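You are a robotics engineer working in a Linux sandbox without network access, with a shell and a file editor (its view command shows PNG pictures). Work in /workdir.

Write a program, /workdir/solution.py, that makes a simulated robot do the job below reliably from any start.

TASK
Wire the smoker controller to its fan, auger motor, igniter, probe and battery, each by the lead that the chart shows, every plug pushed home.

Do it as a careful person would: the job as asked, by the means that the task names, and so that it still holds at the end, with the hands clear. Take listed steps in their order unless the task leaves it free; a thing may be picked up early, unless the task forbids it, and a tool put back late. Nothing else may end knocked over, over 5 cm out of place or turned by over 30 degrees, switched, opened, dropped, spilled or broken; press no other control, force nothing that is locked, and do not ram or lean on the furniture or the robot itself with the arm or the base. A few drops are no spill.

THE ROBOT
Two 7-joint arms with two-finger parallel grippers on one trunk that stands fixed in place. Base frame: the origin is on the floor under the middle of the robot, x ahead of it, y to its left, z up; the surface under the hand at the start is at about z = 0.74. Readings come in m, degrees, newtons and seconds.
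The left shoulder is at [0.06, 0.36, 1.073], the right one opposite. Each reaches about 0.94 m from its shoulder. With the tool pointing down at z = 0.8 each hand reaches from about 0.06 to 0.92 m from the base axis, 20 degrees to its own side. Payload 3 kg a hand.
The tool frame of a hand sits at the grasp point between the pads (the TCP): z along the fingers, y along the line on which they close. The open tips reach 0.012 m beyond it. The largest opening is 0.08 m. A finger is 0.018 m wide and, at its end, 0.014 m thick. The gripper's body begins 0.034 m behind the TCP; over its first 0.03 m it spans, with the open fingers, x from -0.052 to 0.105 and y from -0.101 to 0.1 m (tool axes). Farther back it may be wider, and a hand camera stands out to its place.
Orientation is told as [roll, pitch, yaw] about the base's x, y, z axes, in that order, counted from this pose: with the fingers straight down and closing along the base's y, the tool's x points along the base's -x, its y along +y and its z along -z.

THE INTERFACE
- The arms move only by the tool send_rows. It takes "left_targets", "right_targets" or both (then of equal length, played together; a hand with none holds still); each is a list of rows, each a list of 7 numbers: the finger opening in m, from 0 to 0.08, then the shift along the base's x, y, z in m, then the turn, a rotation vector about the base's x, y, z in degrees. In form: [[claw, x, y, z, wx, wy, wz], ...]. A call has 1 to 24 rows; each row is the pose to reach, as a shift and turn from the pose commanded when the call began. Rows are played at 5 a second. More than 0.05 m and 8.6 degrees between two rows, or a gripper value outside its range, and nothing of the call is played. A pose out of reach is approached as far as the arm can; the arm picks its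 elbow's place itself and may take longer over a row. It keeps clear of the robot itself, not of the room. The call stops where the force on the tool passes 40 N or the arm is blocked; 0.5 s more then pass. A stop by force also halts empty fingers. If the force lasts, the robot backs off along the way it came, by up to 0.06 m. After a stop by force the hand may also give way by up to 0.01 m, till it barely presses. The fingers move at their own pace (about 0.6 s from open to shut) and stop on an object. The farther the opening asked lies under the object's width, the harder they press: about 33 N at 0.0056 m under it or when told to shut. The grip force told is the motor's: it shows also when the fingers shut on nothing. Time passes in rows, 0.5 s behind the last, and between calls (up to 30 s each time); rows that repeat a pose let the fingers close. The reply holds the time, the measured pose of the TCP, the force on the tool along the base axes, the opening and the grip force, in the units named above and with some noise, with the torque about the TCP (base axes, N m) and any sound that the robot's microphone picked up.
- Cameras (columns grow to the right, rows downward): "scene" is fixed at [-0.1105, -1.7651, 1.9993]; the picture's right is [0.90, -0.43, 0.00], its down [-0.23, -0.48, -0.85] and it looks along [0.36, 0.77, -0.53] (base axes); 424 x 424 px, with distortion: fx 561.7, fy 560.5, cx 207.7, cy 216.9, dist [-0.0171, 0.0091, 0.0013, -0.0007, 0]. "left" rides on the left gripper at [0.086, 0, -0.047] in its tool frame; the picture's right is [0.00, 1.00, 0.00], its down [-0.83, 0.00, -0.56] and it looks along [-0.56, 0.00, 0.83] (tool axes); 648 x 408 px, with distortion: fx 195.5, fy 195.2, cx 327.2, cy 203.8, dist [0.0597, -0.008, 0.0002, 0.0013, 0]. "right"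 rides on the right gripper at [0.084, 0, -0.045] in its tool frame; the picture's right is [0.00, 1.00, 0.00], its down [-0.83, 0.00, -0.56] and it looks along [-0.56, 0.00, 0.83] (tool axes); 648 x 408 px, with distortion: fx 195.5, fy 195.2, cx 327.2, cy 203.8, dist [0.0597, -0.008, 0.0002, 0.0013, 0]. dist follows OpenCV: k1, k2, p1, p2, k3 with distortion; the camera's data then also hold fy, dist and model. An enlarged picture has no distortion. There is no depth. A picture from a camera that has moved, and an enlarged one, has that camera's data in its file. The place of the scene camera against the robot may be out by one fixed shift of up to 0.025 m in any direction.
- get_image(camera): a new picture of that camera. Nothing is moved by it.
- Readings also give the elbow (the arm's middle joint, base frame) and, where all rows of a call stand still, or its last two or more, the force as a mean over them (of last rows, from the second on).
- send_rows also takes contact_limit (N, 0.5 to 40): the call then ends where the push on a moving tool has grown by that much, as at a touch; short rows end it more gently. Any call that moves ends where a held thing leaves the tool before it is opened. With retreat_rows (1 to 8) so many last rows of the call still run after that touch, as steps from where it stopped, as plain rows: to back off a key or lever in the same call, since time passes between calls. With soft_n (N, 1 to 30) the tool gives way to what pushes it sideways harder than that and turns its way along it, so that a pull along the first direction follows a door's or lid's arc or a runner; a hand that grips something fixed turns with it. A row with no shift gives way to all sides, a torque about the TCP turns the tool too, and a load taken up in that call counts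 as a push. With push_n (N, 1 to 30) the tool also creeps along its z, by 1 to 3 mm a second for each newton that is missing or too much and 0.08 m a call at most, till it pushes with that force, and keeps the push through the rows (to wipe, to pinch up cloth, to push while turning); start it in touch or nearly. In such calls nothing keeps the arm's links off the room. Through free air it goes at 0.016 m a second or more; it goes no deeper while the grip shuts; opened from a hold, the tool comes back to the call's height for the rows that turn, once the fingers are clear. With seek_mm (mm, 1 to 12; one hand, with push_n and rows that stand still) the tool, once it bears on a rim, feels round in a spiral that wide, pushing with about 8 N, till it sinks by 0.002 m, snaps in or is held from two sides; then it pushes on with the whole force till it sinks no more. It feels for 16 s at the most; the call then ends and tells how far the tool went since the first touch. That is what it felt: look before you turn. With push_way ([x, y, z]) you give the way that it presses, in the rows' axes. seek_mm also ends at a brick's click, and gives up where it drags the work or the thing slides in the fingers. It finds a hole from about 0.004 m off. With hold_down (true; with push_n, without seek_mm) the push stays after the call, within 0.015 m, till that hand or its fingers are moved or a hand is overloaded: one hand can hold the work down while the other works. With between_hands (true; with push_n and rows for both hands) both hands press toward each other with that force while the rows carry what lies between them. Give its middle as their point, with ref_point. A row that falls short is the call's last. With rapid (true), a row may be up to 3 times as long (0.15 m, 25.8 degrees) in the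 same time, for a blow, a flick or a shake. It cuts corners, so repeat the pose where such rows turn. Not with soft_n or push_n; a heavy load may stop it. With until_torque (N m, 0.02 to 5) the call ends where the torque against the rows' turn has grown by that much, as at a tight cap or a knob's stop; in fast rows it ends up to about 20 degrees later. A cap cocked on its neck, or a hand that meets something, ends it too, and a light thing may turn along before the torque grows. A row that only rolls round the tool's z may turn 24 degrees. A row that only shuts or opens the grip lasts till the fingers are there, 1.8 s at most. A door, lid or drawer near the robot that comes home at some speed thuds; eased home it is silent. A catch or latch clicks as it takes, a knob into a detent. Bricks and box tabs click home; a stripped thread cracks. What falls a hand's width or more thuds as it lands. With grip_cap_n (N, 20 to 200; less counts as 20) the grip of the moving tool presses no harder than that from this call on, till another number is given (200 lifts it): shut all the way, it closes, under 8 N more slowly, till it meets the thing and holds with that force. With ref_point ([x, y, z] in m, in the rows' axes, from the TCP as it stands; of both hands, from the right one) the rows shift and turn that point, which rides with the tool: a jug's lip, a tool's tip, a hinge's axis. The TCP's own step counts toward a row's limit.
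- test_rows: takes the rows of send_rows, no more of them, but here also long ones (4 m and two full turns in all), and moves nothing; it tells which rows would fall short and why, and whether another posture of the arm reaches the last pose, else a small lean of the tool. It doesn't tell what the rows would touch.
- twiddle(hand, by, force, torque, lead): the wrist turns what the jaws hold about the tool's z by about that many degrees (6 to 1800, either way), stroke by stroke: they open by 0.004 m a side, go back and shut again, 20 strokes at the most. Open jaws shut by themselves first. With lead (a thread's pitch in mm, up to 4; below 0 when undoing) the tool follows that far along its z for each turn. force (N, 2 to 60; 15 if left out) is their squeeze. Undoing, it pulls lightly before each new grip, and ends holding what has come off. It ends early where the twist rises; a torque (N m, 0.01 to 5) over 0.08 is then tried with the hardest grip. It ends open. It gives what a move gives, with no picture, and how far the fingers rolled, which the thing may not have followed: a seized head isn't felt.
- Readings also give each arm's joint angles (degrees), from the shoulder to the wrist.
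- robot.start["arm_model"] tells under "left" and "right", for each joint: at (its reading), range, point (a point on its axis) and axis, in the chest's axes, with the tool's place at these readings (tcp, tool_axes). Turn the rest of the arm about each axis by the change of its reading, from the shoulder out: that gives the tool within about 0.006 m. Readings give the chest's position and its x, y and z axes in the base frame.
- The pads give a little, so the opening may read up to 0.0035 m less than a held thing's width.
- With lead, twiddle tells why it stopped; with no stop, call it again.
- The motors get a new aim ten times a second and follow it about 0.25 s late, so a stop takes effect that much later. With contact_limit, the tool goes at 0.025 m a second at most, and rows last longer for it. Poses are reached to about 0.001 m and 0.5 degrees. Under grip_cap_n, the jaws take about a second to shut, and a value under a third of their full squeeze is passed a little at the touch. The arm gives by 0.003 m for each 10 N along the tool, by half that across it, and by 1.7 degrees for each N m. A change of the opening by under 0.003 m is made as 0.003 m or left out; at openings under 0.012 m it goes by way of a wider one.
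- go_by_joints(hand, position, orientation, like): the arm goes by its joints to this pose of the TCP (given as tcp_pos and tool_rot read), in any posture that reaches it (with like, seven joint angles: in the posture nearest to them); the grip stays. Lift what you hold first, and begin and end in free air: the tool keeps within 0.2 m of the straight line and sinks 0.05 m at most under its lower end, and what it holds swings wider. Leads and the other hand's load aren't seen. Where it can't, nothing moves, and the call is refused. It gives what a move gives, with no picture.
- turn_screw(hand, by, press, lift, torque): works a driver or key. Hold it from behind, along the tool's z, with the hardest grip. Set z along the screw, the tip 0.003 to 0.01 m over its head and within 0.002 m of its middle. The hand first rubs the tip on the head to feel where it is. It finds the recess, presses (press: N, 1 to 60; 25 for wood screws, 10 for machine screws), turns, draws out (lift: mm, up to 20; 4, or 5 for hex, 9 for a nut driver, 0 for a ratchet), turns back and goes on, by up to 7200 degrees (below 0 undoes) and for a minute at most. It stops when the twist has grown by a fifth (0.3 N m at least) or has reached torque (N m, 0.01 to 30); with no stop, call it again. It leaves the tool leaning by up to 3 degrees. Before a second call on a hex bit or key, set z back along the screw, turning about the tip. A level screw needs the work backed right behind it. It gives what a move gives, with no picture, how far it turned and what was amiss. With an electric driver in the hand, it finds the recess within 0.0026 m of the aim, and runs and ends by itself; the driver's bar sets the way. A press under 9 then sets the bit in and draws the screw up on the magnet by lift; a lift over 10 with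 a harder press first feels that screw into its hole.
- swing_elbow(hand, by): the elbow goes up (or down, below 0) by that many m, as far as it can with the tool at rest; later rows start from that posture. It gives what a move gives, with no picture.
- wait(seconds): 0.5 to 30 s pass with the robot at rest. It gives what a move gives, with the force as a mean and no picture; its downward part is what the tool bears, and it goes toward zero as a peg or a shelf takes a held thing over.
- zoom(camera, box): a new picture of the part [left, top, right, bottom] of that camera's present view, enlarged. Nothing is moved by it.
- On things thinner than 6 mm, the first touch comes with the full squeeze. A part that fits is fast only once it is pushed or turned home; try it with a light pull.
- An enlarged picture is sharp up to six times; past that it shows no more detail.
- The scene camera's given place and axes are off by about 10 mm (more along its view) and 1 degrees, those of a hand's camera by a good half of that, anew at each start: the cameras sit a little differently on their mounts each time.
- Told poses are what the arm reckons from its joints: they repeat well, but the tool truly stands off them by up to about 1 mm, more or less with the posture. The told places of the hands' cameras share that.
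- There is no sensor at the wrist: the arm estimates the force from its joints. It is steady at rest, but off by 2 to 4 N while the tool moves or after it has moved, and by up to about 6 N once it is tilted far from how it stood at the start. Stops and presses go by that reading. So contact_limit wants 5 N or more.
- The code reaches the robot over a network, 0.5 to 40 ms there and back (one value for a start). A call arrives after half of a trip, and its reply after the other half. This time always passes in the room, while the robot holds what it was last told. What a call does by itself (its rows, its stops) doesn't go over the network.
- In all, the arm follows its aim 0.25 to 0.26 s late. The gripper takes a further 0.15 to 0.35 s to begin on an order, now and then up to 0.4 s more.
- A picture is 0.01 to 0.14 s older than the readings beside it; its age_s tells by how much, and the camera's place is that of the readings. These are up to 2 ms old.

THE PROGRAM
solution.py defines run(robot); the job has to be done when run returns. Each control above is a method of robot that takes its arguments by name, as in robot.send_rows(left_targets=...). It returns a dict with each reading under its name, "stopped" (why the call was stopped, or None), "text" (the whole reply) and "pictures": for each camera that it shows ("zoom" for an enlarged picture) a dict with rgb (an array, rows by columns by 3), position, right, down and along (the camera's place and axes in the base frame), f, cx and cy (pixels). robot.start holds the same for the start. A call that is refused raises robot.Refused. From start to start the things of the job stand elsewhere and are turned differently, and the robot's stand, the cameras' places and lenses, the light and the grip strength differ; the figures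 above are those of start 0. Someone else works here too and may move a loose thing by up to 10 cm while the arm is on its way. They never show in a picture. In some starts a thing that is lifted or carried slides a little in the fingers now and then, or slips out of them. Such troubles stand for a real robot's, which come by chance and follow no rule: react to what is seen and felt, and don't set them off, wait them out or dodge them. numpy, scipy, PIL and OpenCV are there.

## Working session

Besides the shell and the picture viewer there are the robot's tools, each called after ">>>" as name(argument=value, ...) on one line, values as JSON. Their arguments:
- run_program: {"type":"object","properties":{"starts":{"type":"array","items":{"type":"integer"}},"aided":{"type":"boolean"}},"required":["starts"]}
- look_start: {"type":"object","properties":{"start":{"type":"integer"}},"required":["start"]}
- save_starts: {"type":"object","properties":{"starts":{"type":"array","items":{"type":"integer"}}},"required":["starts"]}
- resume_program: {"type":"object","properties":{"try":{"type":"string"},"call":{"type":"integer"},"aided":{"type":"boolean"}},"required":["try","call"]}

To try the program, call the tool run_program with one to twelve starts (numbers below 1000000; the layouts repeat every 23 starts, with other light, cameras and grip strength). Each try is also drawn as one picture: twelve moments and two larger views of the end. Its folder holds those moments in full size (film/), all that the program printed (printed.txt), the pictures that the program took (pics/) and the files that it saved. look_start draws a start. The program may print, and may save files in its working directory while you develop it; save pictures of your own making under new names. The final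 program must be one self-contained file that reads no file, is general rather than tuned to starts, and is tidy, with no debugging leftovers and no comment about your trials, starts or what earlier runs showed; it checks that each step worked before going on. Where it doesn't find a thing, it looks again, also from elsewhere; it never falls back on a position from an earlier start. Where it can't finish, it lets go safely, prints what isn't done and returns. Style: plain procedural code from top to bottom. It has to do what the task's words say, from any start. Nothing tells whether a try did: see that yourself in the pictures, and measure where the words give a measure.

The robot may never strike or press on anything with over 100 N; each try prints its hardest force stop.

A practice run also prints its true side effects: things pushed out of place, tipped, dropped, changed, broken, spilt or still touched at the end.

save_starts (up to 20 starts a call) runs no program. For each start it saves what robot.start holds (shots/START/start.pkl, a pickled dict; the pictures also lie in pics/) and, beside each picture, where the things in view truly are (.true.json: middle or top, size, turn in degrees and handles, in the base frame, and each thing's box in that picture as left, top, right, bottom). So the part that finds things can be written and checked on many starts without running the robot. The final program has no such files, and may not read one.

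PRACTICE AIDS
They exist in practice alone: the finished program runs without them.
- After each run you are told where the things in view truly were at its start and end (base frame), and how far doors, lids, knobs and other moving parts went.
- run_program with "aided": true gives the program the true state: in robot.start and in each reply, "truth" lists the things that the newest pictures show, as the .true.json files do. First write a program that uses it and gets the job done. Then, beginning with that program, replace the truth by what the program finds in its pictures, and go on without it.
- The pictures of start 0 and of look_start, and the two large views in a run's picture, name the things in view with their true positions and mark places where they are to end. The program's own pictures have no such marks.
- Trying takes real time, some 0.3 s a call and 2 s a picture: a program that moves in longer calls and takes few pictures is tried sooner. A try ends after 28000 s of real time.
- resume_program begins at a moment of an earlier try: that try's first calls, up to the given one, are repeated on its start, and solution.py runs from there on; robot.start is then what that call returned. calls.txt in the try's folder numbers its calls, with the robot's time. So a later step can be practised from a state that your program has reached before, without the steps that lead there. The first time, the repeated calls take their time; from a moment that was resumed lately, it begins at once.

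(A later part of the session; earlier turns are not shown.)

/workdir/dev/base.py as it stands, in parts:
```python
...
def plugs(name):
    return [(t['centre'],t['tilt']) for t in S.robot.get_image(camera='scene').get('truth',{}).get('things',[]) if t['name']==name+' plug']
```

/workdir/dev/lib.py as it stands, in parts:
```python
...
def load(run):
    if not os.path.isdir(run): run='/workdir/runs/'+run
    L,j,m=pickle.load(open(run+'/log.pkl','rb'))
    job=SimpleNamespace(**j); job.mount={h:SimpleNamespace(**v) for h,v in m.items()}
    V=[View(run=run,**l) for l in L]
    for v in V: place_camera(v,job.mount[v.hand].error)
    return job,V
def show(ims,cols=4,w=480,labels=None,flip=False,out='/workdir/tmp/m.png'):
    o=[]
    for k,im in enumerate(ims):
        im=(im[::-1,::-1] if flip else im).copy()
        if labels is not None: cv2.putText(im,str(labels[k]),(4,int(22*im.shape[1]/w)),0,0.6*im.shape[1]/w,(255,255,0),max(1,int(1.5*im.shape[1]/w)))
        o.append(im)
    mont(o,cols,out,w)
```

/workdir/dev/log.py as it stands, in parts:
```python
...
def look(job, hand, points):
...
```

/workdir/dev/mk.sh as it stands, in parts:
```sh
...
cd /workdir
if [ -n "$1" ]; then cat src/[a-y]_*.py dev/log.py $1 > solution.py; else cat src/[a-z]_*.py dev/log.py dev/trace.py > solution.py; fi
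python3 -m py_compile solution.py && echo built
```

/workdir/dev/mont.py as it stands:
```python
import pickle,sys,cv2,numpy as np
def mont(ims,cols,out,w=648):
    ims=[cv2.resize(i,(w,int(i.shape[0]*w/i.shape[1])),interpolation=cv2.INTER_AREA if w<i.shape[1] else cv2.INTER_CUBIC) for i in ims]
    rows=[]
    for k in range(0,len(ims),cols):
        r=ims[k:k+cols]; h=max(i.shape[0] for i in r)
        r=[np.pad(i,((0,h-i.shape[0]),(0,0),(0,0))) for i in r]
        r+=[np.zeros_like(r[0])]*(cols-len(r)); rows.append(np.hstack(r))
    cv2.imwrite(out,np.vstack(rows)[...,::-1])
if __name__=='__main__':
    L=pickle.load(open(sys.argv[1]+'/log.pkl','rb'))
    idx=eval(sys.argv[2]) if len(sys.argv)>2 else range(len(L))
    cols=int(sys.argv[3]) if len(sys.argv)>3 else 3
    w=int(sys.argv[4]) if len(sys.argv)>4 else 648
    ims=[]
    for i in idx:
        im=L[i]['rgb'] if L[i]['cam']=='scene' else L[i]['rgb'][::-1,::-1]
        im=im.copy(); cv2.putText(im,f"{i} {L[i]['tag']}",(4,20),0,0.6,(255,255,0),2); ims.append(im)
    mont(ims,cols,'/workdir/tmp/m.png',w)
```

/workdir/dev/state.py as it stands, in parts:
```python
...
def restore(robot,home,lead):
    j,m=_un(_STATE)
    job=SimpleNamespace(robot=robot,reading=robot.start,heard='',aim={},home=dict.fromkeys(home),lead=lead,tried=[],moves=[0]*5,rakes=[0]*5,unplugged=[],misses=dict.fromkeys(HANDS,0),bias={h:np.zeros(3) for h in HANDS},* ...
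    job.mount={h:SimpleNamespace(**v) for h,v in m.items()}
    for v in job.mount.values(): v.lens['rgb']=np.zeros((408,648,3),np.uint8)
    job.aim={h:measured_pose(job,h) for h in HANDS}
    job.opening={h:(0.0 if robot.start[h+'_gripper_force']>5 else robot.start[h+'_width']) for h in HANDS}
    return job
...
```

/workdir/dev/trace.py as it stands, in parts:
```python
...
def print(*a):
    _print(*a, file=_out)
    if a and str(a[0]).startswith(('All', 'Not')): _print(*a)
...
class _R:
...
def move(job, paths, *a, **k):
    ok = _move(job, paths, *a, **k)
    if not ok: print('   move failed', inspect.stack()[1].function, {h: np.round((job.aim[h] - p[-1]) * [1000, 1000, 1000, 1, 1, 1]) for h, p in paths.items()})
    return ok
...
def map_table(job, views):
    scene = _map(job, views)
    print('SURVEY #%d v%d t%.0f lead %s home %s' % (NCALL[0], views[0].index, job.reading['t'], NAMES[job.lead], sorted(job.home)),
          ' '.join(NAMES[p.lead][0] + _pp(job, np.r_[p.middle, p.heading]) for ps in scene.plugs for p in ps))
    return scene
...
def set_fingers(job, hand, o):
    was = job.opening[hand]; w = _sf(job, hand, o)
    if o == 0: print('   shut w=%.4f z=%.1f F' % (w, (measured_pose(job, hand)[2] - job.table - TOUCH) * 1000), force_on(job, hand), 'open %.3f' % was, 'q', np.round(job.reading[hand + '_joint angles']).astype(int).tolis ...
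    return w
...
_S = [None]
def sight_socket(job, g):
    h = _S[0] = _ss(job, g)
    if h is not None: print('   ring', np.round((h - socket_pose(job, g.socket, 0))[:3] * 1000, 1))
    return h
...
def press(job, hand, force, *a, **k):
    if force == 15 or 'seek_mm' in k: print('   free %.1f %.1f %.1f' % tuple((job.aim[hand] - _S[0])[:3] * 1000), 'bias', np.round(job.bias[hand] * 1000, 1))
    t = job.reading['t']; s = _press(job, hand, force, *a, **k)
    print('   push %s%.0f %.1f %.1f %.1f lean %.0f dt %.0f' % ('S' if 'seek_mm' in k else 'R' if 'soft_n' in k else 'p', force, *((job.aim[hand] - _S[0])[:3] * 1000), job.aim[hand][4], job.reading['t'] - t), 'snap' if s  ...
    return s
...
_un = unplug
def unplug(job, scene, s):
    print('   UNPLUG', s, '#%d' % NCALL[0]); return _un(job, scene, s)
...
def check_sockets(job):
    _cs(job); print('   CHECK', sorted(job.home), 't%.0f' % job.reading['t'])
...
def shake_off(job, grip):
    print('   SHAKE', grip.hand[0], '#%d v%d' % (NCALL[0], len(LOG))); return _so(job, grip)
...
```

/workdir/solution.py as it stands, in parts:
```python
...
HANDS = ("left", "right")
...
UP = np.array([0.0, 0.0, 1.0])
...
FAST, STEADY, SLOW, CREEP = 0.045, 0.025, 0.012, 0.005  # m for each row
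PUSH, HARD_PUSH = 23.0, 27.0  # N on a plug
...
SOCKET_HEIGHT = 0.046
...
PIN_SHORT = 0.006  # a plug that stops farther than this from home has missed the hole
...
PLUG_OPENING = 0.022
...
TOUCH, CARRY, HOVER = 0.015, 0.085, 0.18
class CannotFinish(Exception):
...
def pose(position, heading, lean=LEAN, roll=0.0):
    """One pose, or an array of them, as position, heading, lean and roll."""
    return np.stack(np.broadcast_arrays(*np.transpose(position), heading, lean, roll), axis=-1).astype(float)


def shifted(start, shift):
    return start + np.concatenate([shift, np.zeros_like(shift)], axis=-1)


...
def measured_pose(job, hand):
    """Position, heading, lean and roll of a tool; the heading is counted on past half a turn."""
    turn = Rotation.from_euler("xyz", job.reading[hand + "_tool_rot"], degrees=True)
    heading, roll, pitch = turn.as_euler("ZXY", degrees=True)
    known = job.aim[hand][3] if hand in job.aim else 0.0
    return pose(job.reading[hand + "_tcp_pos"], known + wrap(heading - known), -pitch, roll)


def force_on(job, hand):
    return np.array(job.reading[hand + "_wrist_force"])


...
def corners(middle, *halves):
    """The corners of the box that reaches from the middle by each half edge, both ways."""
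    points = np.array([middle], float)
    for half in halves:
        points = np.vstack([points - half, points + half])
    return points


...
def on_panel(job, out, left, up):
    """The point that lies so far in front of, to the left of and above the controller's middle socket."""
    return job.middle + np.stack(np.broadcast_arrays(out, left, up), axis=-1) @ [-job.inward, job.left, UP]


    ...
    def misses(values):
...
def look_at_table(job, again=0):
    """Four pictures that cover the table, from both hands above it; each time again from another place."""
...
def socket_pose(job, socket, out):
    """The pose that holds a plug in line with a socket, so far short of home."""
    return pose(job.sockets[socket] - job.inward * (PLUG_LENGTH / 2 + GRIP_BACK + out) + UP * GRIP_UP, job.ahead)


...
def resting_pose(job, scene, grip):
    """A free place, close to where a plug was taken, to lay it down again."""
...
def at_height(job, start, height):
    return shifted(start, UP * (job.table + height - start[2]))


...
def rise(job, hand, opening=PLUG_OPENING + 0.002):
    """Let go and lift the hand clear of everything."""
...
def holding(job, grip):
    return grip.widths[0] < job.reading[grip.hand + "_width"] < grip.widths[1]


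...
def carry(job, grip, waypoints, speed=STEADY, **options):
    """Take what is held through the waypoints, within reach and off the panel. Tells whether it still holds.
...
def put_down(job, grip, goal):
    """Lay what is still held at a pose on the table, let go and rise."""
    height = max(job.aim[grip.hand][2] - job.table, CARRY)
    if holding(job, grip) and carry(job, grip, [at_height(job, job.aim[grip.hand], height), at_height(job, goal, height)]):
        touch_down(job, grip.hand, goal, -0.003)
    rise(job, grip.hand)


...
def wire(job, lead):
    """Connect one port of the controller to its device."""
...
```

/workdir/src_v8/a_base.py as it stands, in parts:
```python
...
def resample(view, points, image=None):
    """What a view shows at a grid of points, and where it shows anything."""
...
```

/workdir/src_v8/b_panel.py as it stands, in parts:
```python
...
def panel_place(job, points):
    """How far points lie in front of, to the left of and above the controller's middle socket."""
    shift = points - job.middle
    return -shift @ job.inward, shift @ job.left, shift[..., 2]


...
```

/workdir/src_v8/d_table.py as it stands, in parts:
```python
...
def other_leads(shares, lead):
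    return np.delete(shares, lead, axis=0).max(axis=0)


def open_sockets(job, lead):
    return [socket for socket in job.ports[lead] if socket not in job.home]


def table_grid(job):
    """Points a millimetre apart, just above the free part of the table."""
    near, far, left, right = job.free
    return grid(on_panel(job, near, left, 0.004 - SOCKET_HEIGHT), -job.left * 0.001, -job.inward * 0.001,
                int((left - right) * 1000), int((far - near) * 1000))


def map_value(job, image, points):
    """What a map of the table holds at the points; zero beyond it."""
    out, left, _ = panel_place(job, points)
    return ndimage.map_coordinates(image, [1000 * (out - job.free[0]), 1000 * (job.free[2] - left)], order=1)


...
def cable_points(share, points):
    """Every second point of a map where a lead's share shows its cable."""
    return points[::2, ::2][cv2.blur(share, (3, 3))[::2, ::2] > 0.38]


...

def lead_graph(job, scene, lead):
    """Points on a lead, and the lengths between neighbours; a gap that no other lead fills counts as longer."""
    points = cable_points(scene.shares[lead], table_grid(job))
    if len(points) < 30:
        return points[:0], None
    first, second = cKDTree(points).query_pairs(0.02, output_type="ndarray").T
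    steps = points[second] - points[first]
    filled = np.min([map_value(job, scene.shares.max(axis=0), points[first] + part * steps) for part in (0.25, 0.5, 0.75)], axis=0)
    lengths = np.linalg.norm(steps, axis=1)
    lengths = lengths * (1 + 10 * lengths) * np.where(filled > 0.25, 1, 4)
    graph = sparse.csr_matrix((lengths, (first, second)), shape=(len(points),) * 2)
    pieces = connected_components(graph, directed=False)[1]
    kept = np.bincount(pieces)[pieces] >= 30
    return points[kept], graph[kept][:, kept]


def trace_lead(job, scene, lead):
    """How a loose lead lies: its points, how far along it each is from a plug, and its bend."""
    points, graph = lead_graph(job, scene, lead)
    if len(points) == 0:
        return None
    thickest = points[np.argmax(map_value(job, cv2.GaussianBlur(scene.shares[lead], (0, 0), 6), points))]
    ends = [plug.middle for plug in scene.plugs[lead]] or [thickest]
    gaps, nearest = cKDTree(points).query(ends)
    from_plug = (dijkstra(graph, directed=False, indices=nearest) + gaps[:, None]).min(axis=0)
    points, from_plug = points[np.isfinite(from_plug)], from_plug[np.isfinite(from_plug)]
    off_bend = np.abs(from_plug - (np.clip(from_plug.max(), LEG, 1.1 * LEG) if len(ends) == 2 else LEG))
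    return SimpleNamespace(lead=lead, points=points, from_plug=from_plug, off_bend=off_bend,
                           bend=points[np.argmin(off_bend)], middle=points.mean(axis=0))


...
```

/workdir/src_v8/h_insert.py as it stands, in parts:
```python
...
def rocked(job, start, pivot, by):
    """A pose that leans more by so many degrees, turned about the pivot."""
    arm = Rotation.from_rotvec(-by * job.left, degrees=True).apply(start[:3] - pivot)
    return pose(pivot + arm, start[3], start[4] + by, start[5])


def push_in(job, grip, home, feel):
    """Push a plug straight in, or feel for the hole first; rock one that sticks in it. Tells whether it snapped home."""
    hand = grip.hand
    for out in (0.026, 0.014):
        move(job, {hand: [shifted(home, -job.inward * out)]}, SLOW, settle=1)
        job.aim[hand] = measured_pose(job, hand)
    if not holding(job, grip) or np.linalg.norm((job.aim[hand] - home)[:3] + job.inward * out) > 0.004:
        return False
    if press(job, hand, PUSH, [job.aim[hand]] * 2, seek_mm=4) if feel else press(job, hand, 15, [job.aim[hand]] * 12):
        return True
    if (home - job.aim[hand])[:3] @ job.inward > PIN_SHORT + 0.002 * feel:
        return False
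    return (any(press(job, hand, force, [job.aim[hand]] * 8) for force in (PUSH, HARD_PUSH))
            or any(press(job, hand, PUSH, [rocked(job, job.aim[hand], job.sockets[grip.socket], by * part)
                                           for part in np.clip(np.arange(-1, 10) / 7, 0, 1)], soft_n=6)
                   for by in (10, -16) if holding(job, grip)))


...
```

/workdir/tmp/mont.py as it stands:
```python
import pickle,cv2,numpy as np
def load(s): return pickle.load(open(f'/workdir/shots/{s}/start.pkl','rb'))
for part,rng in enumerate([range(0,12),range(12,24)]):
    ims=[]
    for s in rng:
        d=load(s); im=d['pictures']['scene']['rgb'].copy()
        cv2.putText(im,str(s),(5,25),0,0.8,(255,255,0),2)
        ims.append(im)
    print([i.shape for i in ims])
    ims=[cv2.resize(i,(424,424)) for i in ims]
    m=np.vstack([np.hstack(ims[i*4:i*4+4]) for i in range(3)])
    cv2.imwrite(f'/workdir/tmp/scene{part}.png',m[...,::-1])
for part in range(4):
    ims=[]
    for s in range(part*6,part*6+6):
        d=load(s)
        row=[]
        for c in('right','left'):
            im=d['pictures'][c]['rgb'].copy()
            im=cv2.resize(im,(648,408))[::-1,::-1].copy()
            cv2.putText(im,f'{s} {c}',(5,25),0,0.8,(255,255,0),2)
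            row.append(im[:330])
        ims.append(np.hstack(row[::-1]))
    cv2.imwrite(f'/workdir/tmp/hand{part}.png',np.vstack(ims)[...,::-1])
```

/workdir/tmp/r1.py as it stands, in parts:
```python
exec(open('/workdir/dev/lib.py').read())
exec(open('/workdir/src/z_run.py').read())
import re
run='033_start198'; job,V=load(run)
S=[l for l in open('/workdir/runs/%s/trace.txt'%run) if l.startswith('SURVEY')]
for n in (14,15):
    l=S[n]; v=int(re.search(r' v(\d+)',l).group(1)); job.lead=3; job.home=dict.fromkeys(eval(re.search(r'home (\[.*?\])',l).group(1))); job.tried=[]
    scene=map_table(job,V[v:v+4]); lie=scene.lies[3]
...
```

```bash
cd /workdir; nproc; cat dev/lib.py; cat > tmp/tr1.py <<'E'
import os; os.environ['OMP_NUM_THREADS']='1'; os.environ['OPENBLAS_NUM_THREADS']='1'
exec(open('/workdir/dev/lib.py').read())
import re,glob,pickle
from multiprocessing import Pool
cv2.setNumThreads(1)
N=['orange','red','purple','green','white']
def one(run):
    job,V=load(run); out=[]
    S=[l for l in open('/workdir/runs/%s/trace.txt'%run) if l.startswith('SURVEY')][:22]
    for n,l in enumerate(S):
        v=int(re.search(r' v(\d+)',l).group(1)); job.lead=N.index(l.split()[5]); job.home=dict.fromkeys(eval(re.search(r'home (\[.*?\])',l).group(1))); job.tried=[]
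        scene=map_table(job,V[v:v+4])
        for lead in range(5):
            if len(open_sockets(job,lead))==2:
                lie=scene.lies[lead]
                allp=len(lead_graph(job,scene,lead)[0])
                out.append((run,n,N[lead][0],len(scene.plugs[lead]),lie.from_plug.max() if lie else 0,len(lie.points) if lie else 0,allp))
    return out
runs=sorted(os.path.basename(d) for d in glob.glob('/workdir/runs/03[23]_*'))
with Pool(int(os.cpu_count())) as p: R=sum(p.map(one,runs,1),[])
pickle.dump(R,open('/workdir/tmp/%s.pkl'%sys.argv[1],'wb'))
print(len(R))
for r in R:
    if r[4]<0.19 or r[6]-r[5]>0: print(r[0][4:],r[1],r[2],'plugs',r[3],'len %.2f'%r[4],r[5],r[6])
E
time python3 tmp/tr1.py before
```

```text
2
import pickle,glob,sys,os
exec(''.join(open(f).read() for f in sorted(glob.glob('/workdir/src/[a-y]_*.py'))))
sys.path.insert(0,'/workdir/dev')
from mont import mont
np.set_printoptions(precision=4,suppress=True,linewidth=200)
class View(SimpleNamespace):
    @property
    def rgb(self):
        if '_rgb' not in self.__dict__: self._rgb=cv2.imread('%s/v/%03d.png'%(self.run,self.index))[...,::-1].copy()
        return self._rgb
def load(run):
    if not os.path.isdir(run): run='/workdir/runs/'+run
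    L,j,m=pickle.load(open(run+'/log.pkl','rb'))
    job=SimpleNamespace(**j); job.mount={h:SimpleNamespace(**v) for h,v in m.items()}
    V=[View(run=run,**l) for l in L]
    for v in V: place_camera(v,job.mount[v.hand].error)
    return job,V
def show(ims,cols=4,w=480,labels=None,flip=False,out='/workdir/tmp/m.png'):
    o=[]
    for k,im in enumerate(ims):
        im=(im[::-1,::-1] if flip else im).copy()
        if labels is not None: cv2.putText(im,str(labels[k]),(4,int(22*im.shape[1]/w)),0,0.6*im.shape[1]/w,(255,255,0),max(1,int(1.5*im.shape[1]/w)))
        o.append(im)
    mont(o,cols,out,w)
1595
start161 2 r plugs 2 len 0.14 418 418
start171 0 o plugs 2 len 0.19 451 451
start171 1 o plugs 2 len 0.19 454 454
start171 2 o plugs 2 len 0.19 461 461
start176 13 w plugs 2 len 0.05 235 506
start177 5 o plugs 2 len 0.13 747 747
start177 6 o plugs 2 len 0.13 743 743
start177 7 r plugs 0 len 0.00 0 0
start177 8 r plugs 0 len 0.00 0 0
start177 9 r plugs 0 len 0.00 0 0
start177 10 r plugs 0 len 0.00 0 0
start177 11 r plugs 0 len 0.00 0 0
start177 12 r plugs 0 len 0.00 0 0
start177 13 r plugs 0 len 0.00 0 0
start177 14 r plugs 0 len 0.00 0 0
start177 15 r plugs 0 len 0.00 0 0
start188 2 w plugs 2 len 0.18 345 479
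start188 12 p plugs 2 len 0.09 343 343
start188 13 p plugs 2 len 0.16 503 503
start189 0 o plugs 2 len 0.17 466 466
start189 1 o plugs 2 len 0.17 468 468
start189 2 o plugs 2 len 0.17 471 471
start189 3 o plugs 2 len 0.17 467 467
start187 3 g plugs 2 len 0.12 342 652
start187 4 g plugs 2 len 0.12 341 643
start187 5 g plugs 2 len 0.12 344 652
start187 6 p plugs 2 len 0.16 507 649
start187 8 g plugs 2 len 0.10 308 646
start196 15 p plugs 2 len 0.09 342 520
start197 8 r plugs 2 len 0.19 703 703
start197 9 r plugs 2 len 0.19 679 679
start198 2 g plugs 1 len 0.40 591 623
start198 3 p plugs 2 len 0.23 681 723
start198 4 p plugs 2 len 0.23 728 764
start198 5 p plugs 2 len 0.23 732 764
start198 6 p plugs 2 len 0.23 732 772
start198 7 p plugs 2 len 0.23 724 761
start198 8 p plugs 2 len 0.23 738 775
start198 9 p plugs 2 len 0.23 741 785
start198 11 p plugs 2 len 0.22 702 747
start198 14 g plugs 1 len 0.07 161 490
start198 15 g plugs 1 len 0.09 165 484
start198 16 g plugs 2 len 0.17 690 690
start200 1 r plugs 2 len 0.12 825 825
start200 2 r plugs 2 len 0.16 910 942
start200 2 p plugs 2 len 0.19 402 561
start200 3 r plugs 2 len 0.16 538 538
start200 4 r plugs 2 len 0.14 491 491
start200 5 r plugs 2 len 0.17 543 543
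start200 6 r plugs 2 len 0.13 469 469
start200 7 r plugs 2 len 0.15 517 517
start200 8 r plugs 2 len 0.17 681 681
start200 11 r plugs 2 len 0.17 589 589
start200 11 w plugs 2 len 0.07 305 571
start200 13 r plugs 2 len 0.19 608 608
start200 14 r plugs 2 len 0.19 609 609
start200 15 r plugs 2 len 0.17 571 571
real	5m3.222s
user	9m20.211s
sys	0m23.798s
```

```bash
cd /workdir; cat > tmp/tr2.py <<'E'
exec(open('/workdir/dev/lib.py').read())
import re
N=['orange','red','purple','green','white']
C=[('032_start176',13,4),('032_start188',2,4),('033_start187',3,3),('033_start187',6,2),('033_start196',15,2),('033_start198',14,3),('033_start200',2,2),('033_start200',11,4),('033_start198',5,2),('032_start189',0,0),('032_start188',12,2),('033_start198',2,3)]
ims=[];labs=[]
for run,n,lead in C:
    job,V=load(run)
    l=[l for l in open('/workdir/runs/%s/trace.txt'%run) if l.startswith('SURVEY')][n]
    v=int(re.search(r' v(\d+)',l).group(1)); job.lead=N.index(l.split()[5]); job.home=dict.fromkeys(eval(re.search(r'home (\[.*?\])',l).group(1))); job.tried=[]
    scene=map_table(job,V[v:v+4]); lie=scene.lies[lead]
    P=table_grid(job); im=np.zeros((*P.shape[:2],3),np.uint8); near=np.full(P.shape[:2],np.inf)
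    for w in V[v:v+4]:
        a,ins=resample(w,P); d=np.where(ins,np.linalg.norm(P-w.origin,axis=2),np.inf); im[d<near]=a[d<near]; near=np.minimum(near,d)
    def px(p):
        o,l,_=panel_place(job,p); return np.c_[1000*(job.free[2]-l),1000*(o-job.free[0])].astype(int)
    allp=lead_graph(job,scene,lead)[0]; im2=im.copy()
    for x,y in px(allp): im2[y-1:y+1,x-1:x+1]=(0,0,0)
    for (x,y),s in zip(px(lie.points),lie.from_plug): im2[y-1:y+1,x-1:x+1]=(255,255*min(s/.225,1),0)
    cv2.circle(im2,tuple(int(k) for k in px(lie.bend[None])[0]),7,(0,255,255),1)
    c=int(np.clip(px(allp)[:,0].mean(),170,im.shape[1]-170))
    ims.append(np.hstack([im[:,c-170:c+170],im2[:,c-170:c+170]])); labs.append('%s %d %s %.2f'%(run[9:],n,N[lead],lie.from_plug.max()))
show(ims,3,620,labs)
E
python3 tmp/tr2.py
```

```text
(no output)
```

View /workdir/tmp/m.png

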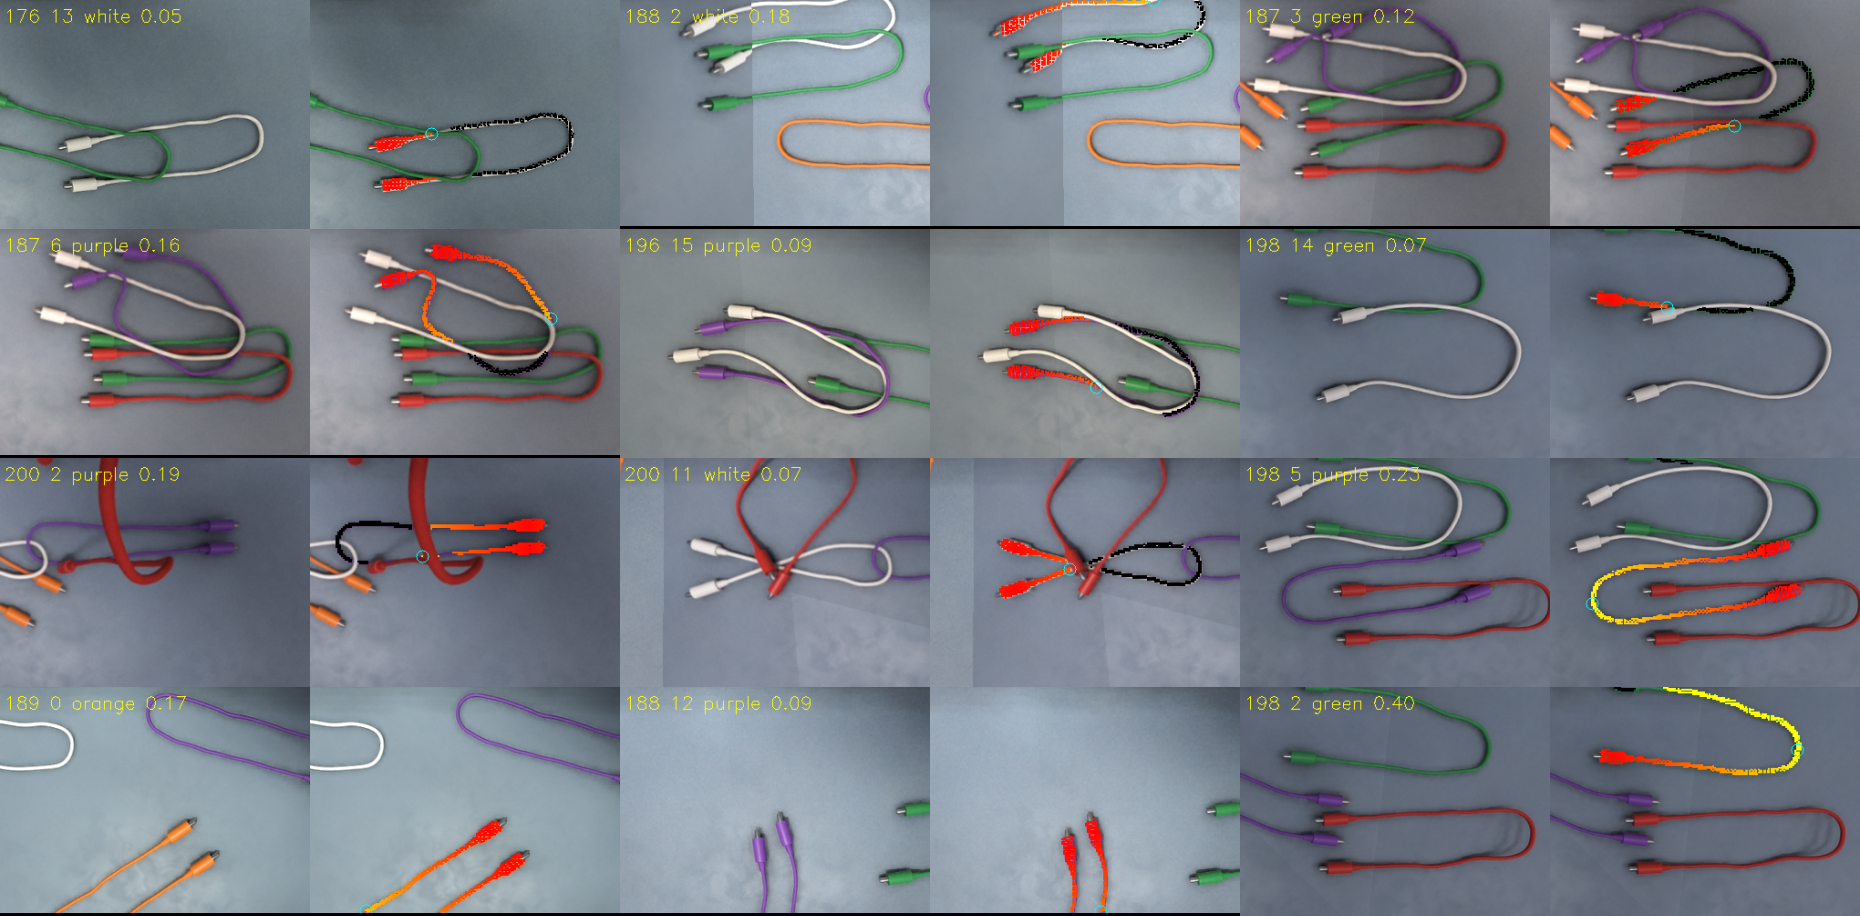

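```bash
cd /workdir; python3 - <<'E'
s=open('src/d_table.py').read()
a=s.index('def lead_graph'); b=s.index('def trace_lead')
s=s[:a]+'''def links(job, cover, points, reach):
    """Pairs of points within reach of each other, how far apart they are, and how little covers the way between."""
    first, second = cKDTree(points).query_pairs(reach, output_type="ndarray").T
    steps = points[second] - points[first]
    parts = np.linspace(0, 1, int(reach / 0.02) + 4)[1:-1]
    least = np.min([map_value(job, cover, points[first] + part * steps) for part in parts], axis=0)
    return first, second, np.linalg.norm(steps, axis=1), least


def lead_graph(job, scene, lead):
    """Points on a lead, and the lengths between neighbours and across the stretches that other leads hide."""
    points = cable_points(scene.shares[lead], table_grid(job))
    if len(points) < 30:
        return points[:0], None
    first, second, lengths, least = links(job, scene.shares.max(axis=0), points, 0.02)
    lengths = lengths * (1 + 10 * lengths) * np.where(least > 0.25, 1, 4)
    graph = sparse.csr_matrix((lengths, (first, second)), shape=(len(points),) * 2)
    pieces = connected_components(graph, directed=False)[1]
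    kept = np.bincount(pieces)[pieces] >= 30
    others = cv2.dilate(other_leads(scene.shares, lead), np.ones((11, 11)))
    near = np.flatnonzero(kept & (map_value(job, others, points) > 0.4))
    first, second, lengths, least = links(job, others, points[near], 0.12)
    hidden = (least > 0.4) & (pieces[near[first]] != pieces[near[second]])
    graph += sparse.csr_matrix((1.05 * lengths[hidden], (near[first[hidden]], near[second[hidden]])), shape=graph.shape)
    return points[kept], graph[kept][:, kept]


'''+s[b:]
open('src/d_table.py','w').write(s)
E
python3 tmp/tr2.py; python3 dev/dry.py 033_start198 "[13,14,15]"
```

```text
13 g [0, 0, 0, 1, 2] dinf  lift w r (0.070 -0.455 h-17) -> (0.158 -0.545 h90) hand -15 c0.41  0.9s
14 g [0, 0, 0, 1, 2] dinf  lift g r (0.068 -0.508 h-0) -> (0.173 -0.424 h90) hand 1 c0.86  1.0s
15 g [0, 0, 0, 1, 2] dinf  lift g r (0.070 -0.508 h-5) -> (0.173 -0.424 h90) hand -7 c0.89  1.1s
```

View /workdir/tmp/m.png

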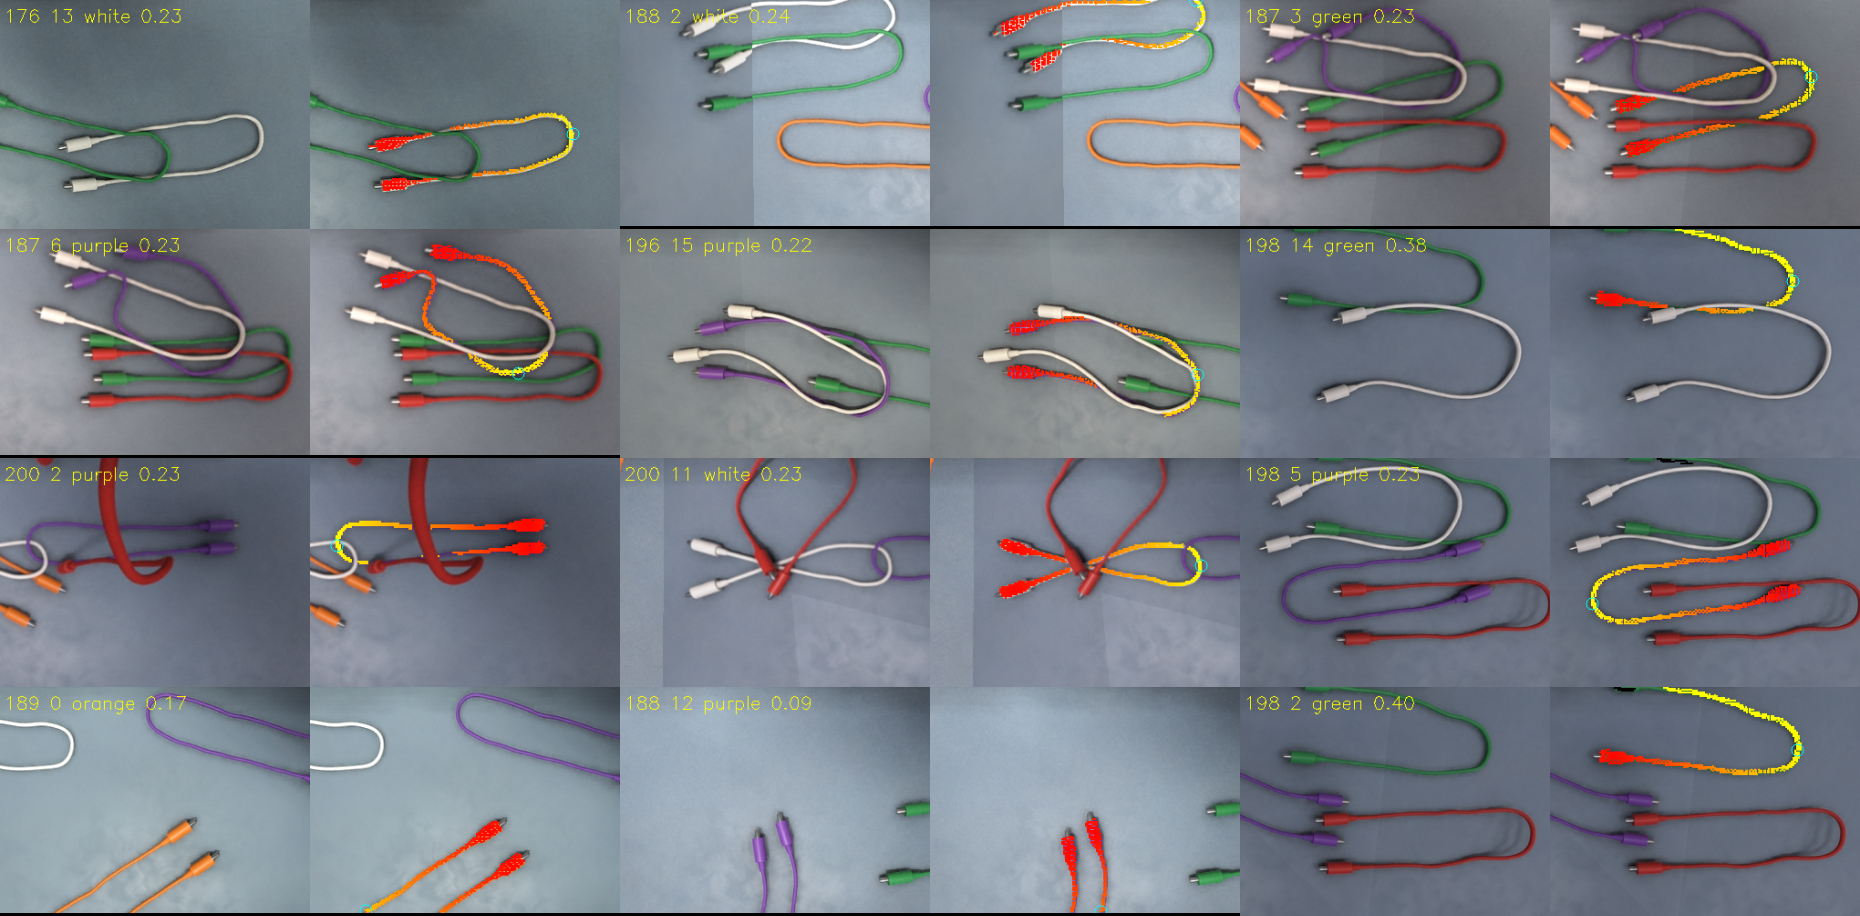

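```bash
cd /workdir; python3 - <<'E'
s=open('src/h_insert.py').read()
a=s.index('def push_in'); b=s.index('def unplug')
s=s[:a]+'''def drive_home(job, grip):
    """Push harder on a plug that sticks in its hole, and then rock it. Tells whether it snapped home."""
    hand, socket = grip.hand, job.sockets[grip.socket]
    parts = np.clip(np.arange(-1, 10) / 7, 0, 1)
    return (any(press(job, hand, force, [job.aim[hand]] * 8) for force in (PUSH, HARD_PUSH))
            or any(press(job, hand, PUSH, [rocked(job, job.aim[hand], socket, by * part) for part in parts], soft_n=6)
                   for by in (10, -16) if holding(job, grip)))


def push_in(job, grip, home, feel):
    """Push a plug straight in, or feel for the hole first. Tells whether it snapped home."""
    hand = grip.hand
    for out in (0.026, 0.014):
        move(job, {hand: [shifted(home, -job.inward * out)]}, SLOW, settle=1)
        job.aim[hand] = measured_pose(job, hand)
    if not holding(job, grip) or np.linalg.norm((job.aim[hand] - home)[:3] + job.inward * out) > 0.004:
        return False
    if press(job, hand, PUSH, [job.aim[hand]] * 2, seek_mm=4) if feel else press(job, hand, 15, [job.aim[hand]] * 12):
        return True
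    return (home - job.aim[hand])[:3] @ job.inward < PIN_SHORT + 0.002 * feel and drive_home(job, grip)


def take_again(job, grip, home):
    """Grip a plug anew that has slid out of the fingers and sticks in its socket. Tells whether there was one."""
    set_fingers(job, grip.hand, PLUG_OPENING)
    move(job, {grip.hand: [shifted(home, -job.inward * 0.004)]}, CREEP, contact_limit=12)
    set_fingers(job, grip.hand, 0.0)
    return holding(job, grip)


def seat(job, grip, sighted):
    """Try a few times to get the held plug home; after a failure it is drawn back. Tells whether it snapped home."""
    hand = grip.hand
    home = shifted(sighted, job.bias[hand] + job.inward * 0.0025 + UP * 0.0005)
    for attempt in range(6):
        if holding(job, grip):
            if attempt > 2:
                return False
            snapped = push_in(job, grip, home, feel=attempt > 0)
        elif take_again(job, grip, home):
            snapped = drive_home(job, grip)
        else:
            return False
        if snapped:
            press(job, hand, np.clip(2 - force_on(job, hand) @ job.inward, PUSH, HARD_PUSH), [job.aim[hand]] * 6)
        if -force_on(job, hand) @ job.inward > 8:
            press(job, hand, 4, [job.aim[hand]] * 6)
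        if snapped:
            job.bias[hand] += np.clip((job.aim[hand] - home)[:3] + UP * 0.0005, -0.002, 0.002) / 2
            return True
        short = (home - job.aim[hand])[:3] @ job.inward
        move(job, {hand: [shifted(job.aim[hand], -job.inward * (0.026 - short))]}, CREEP)
    return False


def plug_in(job, scene, grip):
    """Bring the held plug to its socket and push it home; if that fails, lay it down again."""
    hand = grip.hand
    start, goal = at_height(job, job.aim[hand], CARRY), at_height(job, socket_pose(job, grip.socket, 0.045), CARRY)
    turned = start + (goal - start) * min(0.12 / np.linalg.norm((goal - start)[:3]), 1.0)
    turned[3] = goal[3]
    sighted = sight_socket(job, grip) if carry(job, grip, [start, turned, goal]) else None
    if sighted is not None and seat(job, grip, sighted):
        grip.home = pose(job.aim[hand][:3], job.ahead)
        job.home[grip.socket], job.misses = grip, dict.fromkeys(HANDS, 0)
        rise(job, hand)
    else:
        job.misses[hand] += 1
        job.tried.append(grip.pose)
        put_down(job, grip, resting_pose(job, scene, grip))


'''+s[b:]
open('src/h_insert.py','w').write(s)
s=open('dev/trace.py').read()
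s+='''_ta = take_again
def take_again(job, grip, home):
    r = _ta(job, grip, home); print('   AGAIN', r); return r
'''
open('dev/trace.py','w').write(s)
E
cat > dev/mkx.sh <<'E'
#!/bin/bash
# mkx.sh exp.py RUN... : full program + tracing + saved states (restore_RUN) + experiment
cd /workdir; x=$1; shift
cat src/[a-z]_*.py dev/log.py dev/trace.py > solution.py
for r in "$@"; do python3 dev/state.py $r | sed "s/_STATE/_STATE_$r/g; s/def restore(/def restore_$r(/" >> solution.py; done
cat $x >> solution.py; python3 -m py_compile solution.py && echo built
E
chmod +x dev/mkx.sh
cat > tmp/x50.py <<'E'
def truth(job, hand, word):
    r = job.robot.get_image(camera=hand)
    r2 = job.robot.get_image(camera='scene')
    for t in r2.get('truth', []):
        if word in str(t.get('name', t)): print('   TRUTH', {k: v for k, v in t.items() if k != 'box'})
def run(robot):
    t = robot.start['t']; robot = _R(robot); print('T', t)
    if t > 880:
        job = restore_033_start196(robot, [0, 1, 2, 3, 5, 6, 7, 8], 4); job.opening['right'] = 0.0
        grip = SimpleNamespace(hand='right', socket=9, widths=(0.0095, 0.0145), lead=4)
        _S[0] = shifted(socket_pose(job, 9, 0), np.array([0, 0.0005, 0.0005])); job.bias['right'] = np.array([0.3, -1.1, 0.5]) / 1000
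        print('w', job.reading['right_width']); truth(job, 'right', 'white')
        look(job, 'right', corners(job.sockets[9], job.left * 0.04, UP * 0.04))
        print('SEAT', seat(job, grip, _S[0])); truth(job, 'right', 'white')
        rise(job, 'right'); truth(job, 'right', 'white')
    elif t > 200:
        job = restore_033_start198(robot, [0, 1, 3, 5, 6, 7], 3)
        try:
            wire(job, 3); wire(job, 4); check_sockets(job)
        except CannotFinish as e: print('Not', e)
    else:
        job = restore_033_start200(robot, [], 0)
        grip = SimpleNamespace(hand='right', lead=1, hang=0.225, pointing=job.ahead + 90, goal=pose(on_panel(job, 0.158, -0.544, TOUCH - SOCKET_HEIGHT), -2))
        shake_off(job, grip); map_table(job, look_at_table(job))
E
dev/mkx.sh tmp/x50.py 033_start196 033_start198 033_start200
```

```text
built
```

>>> resume_program(try="033_start200", call=54)

```text
start 200: the program crashed; ended at 99 s after 9 calls; force stops 0; side effects: rig red lead is still touched; picture: runs/034_start200/film.png
truly, at the start (base frame, m): orange lead middle [0.683, -0.079, 0.744]; orange plug middle [0.602, -0.161, 0.746], turned 150.0 degrees; orange plug middle [0.638, -0.195, 0.747], turned 162.0 degrees; red lead middle [0.668, 0.212, 0.742]; red plug middle [0.627, 0.325, 0.746], turned 168.0 degrees; red plug middle [0.671, 0.332, 0.746], turned 24.0 degrees; purple lead middle [0.693, -0.266, 0.744]; purple plug middle [0.677, -0.382, 0.746], turned 179.0 degrees; purple plug middle [0.719, -0.384, 0.746], turned -176.0 degrees; green lead middle [0.695, 0.343, 0.742]; green plug middle [0.686, 0.465, 0.746], turned 11.0 degrees; green plug middle [0.724, 0.443, 0.746], turned -20.0 degrees; white lead middle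 [0.664, -0.106, 0.747]; white plug middle [0.634, 0.01, 0.746], turned 14.0 degrees; white plug middle [0.694, 0.003, 0.746], turned -21.0 degrees
truly, at the end (base frame, m): orange lead middle [0.683, -0.079, 0.744]; orange plug middle [0.602, -0.161, 0.746], turned 150.0 degrees; orange plug middle [0.638, -0.195, 0.747], turned 162.0 degrees; red lead middle [0.643, -0.532, 0.852]; red plug middle [0.607, -0.461, 0.757], turned -116.0 degrees; red plug middle [0.695, -0.482, 0.758], turned -80.0 degrees; purple lead middle [0.693, -0.266, 0.744]; purple plug middle [0.677, -0.382, 0.747], turned 179.0 degrees; purple plug middle [0.719, -0.384, 0.746], turned -176.0 degrees; green lead middle [0.695, 0.343, 0.742]; green plug middle [0.686, 0.465, 0.746], turned 38.0 degrees; green plug middle [0.724, 0.443, 0.746], turned -19.0 degrees; white lead middle [0.664, -0.106, 0.747]; white plug middle [0.634, 0.01, 0.746], turned 14.0 degrees; white plug middle [0.694, 0.003, 0.746], turned -21.0 degrees
Traceback (most recent call last):
  File "solution.py", line 1617, in run
    shake_off(job, grip); map_table(job, look_at_table(job))
                                         ~~~~~~~~~~~~~^^^^^
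  File "solution.py", line 689, in look_at_table
    arrived = move(job, {hand: [goal] for hand, goal in goals.items()}, settle=1)
  File "solution.py", line 1479, in move
    ok = _move(job, paths, *a, **k)
  File "solution.py", line 142, in move
    arrived = play(job, {hand: s[first:first + 24] for hand, s in steps.items()}, **options)
  File "solution.py", line 130, in play
    job.reading = listen(job, job.robot.send_rows(**rows, **options))
                              ~~~~~~~~~~~~~~~~~~~^^^^^^^^^^^^^^^^^^^
  File "solution.py", line 1468, in g
    r = f(**k)
Refused: 0.0801 is not a number from 0 to 0.08
```

>>> resume_program(try="033_start196", call=512, aided=true)

```text
start 196: the program ran to its end; ended at 933 s after 18 calls; force stops 0; side effects: none; picture: runs/035_start196/film.png
truly, at the start (base frame, m): orange lead middle [0.613, -0.026, 0.742]; orange plug middle [0.6, -0.145, 0.746], turned 90.0 degrees; orange plug middle [0.644, -0.142, 0.746], turned 178.0 degrees; red lead middle [0.603, 0.144, 0.742]; red plug middle [0.628, 0.261, 0.746], turned 145.0 degrees; red plug middle [0.669, 0.244, 0.746], turned 4.0 degrees; purple lead middle [0.739, -0.209, 0.742]; purple plug middle [0.672, -0.303, 0.746], turned 3.0 degrees; purple plug middle [0.709, -0.328, 0.746], turned 141.0 degrees; green lead middle [0.681, 0.322, 0.742]; green plug middle [0.605, 0.414, 0.746], turned 79.0 degrees; green plug middle [0.643, 0.436, 0.746], turned 63.0 degrees; white lead middle [0.754, -0.051, 0.743]; white plug middle [0.706, 0.046, 0.746], turned -151.0 degrees; white plug middle [0.743, 0.071, 0.746], turned -150.0 degrees
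truly, at the end (base frame, m): orange lead middle [0.683, 0.265, 0.763]; orange plug middle [0.777, 0.134, 0.786], turned -91.0 degrees; orange plug middle [0.776, 0.395, 0.785], turned -123.0 degrees; red lead middle [0.669, 0.178, 0.763]; red plug middle [0.777, 0.265, 0.786], turned 88.0 degrees; red plug middle [0.776, 0.092, 0.786], turned 177.0 degrees; purple lead middle [0.668, -0.053, 0.767]; purple plug middle [0.776, 0.008, 0.785], turned -76.0 degrees; purple plug middle [0.777, -0.14, 0.786], turned -84.0 degrees; green lead middle [0.684, -0.084, 0.777]; green plug middle [0.777, 0.05, 0.786], turned -89.0 degrees; green plug middle [0.777, -0.225, 0.786], turned -79.0 degrees; white lead middle [0.625, -0.36, 0.756]; white plug middle [0.565, -0.243, 0.747], turned 17.0 degrees; white plug middle [0.776, -0.322, 0.787], turned -172.0 degrees
```

```bash
cd /workdir; cat runs/034_start200/trace.txt; cat runs/035_start196/trace.txt | cut -c1-250; ls runs/035_start196/pics runs/034_start200/film; cat runs/034_start200/calls.txt | tail -12
```

```text
T 60.1
   SHAKE r #0 v0
T 911.5
w 0.0
   TRUTH {'name': 'white lead', 'centre': [0.624, -0.36, 0.754], 'corners': [[0.571, -0.263, 0.746], [0.561, -0.391, 0.744], [0.633, -0.423, 0.747], [0.754, -0.322, 0.783]], 'top_z': 0.783}
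   TRUTH {'name': 'white plug', 'centre': [0.565, -0.243, 0.747], 'size': [0.013, 0.013, 0.046], 'yaw': 18.0, 'tilt': 90, 'foot_top_z': [0.739, 0.754]}
   TRUTH {'name': 'white plug', 'centre': [0.774, -0.322, 0.785], 'size': [0.013, 0.013, 0.046], 'yaw': -5.0, 'tilt': 94, 'foot_top_z': [0.777, 0.793]}
   shut w=0.0112 z=39.2 F [-1.5 -1.3  0.5] open 0.022 q [33, 51, -28, 101, 60, 16, -37]
   AGAIN True
   push p23 -1.4 -1.3 1.1 lean 23 dt 2  F-22
   push p27 -1.1 -1.3 0.9 lean 23 dt 2  F-30
   push R23 -1.6 -1.4 -0.5 lean 32 dt 3  F-23
   push R23 3.4 -1.5 5.0 lean 17 dt 3 snap F-19
   push p23 3.4 -1.5 5.0 lean 17 dt 2  F-23
   push p4 3.4 -1.5 5.1 lean 17 dt 2  F-7
SEAT True
   TRUTH {'name': 'white lead', 'centre': [0.625, -0.359, 0.756], 'corners': [[0.571, -0.263, 0.746], [0.561, -0.391, 0.743], [0.634, -0.421, 0.749], [0.756, -0.322, 0.788]], 'top_z': 0.788}
   TRUTH {'name': 'white plug', 'centre': [0.565, -0.243, 0.747], 'size': [0.013, 0.013, 0.046], 'yaw': 17.0, 'tilt': 90, 'foot_top_z': [0.739, 0.754]}
   TRUTH {'name': 'white plug', 'centre': [0.776, -0.322, 0.787], 'size': [0.013, 0.013, 0.046], 'yaw': -172.0, 'tilt': 87, 'foot_top_z': [0.779, 0.795]}
   TRUTH {'name': 'white lead', 'centre': [0.625, -0.36, 0.756], 'corners': [[0.571, -0.263, 0.746], [0.561, -0.391, 0.743], [0.634, -0.421, 0.749], [0.756, -0.322, 0.788]], 'top_z': 0.788}
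   TRUTH {'name': 'white plug', 'centre': [0.565, -0.243, 0.747], 'size': [0.013, 0.013, 0.046], 'yaw': 17.0, 'tilt': 90, 'foot_top_z': [0.739, 0.754]}
   TRUTH {'name': 'white plug', 'centre': [0.776, -0.322, 0.787], 'size': [0.013, 0.013, 0.046], 'yaw': -172.0, 'tilt': 87, 'foot_top_z': [0.779, 0.795]}
runs/034_start200/film:
00_0s.png
01_5s.png
02_12s.png
03_19s.png
04_24s.png
05_32s.png
06_48s.png
07_55s.png
08_83s.png
09_88s.png
10_94s.png
11_99s.png

runs/035_start196/pics:
566_right.json
566_right.png
567_scene.json
567_scene.png
568_zoom.json
568_zoom.png
578_right.json
578_right.png
579_scene.json
579_scene.png
582_right.json
582_right.png
583_scene.json
583_scene.png
51 56.6 s send_rows
52 58.0 s send_rows
53 60.0 s send_rows
54 60.1 s zoom
55 82.6 s send_rows
56 86.0 s send_rows
57 87.8 s send_rows
58 90.3 s send_rows
59 94.0 s send_rows
60 96.5 s send_rows
61 97.5 s send_rows
62 98.8 s send_rows
```

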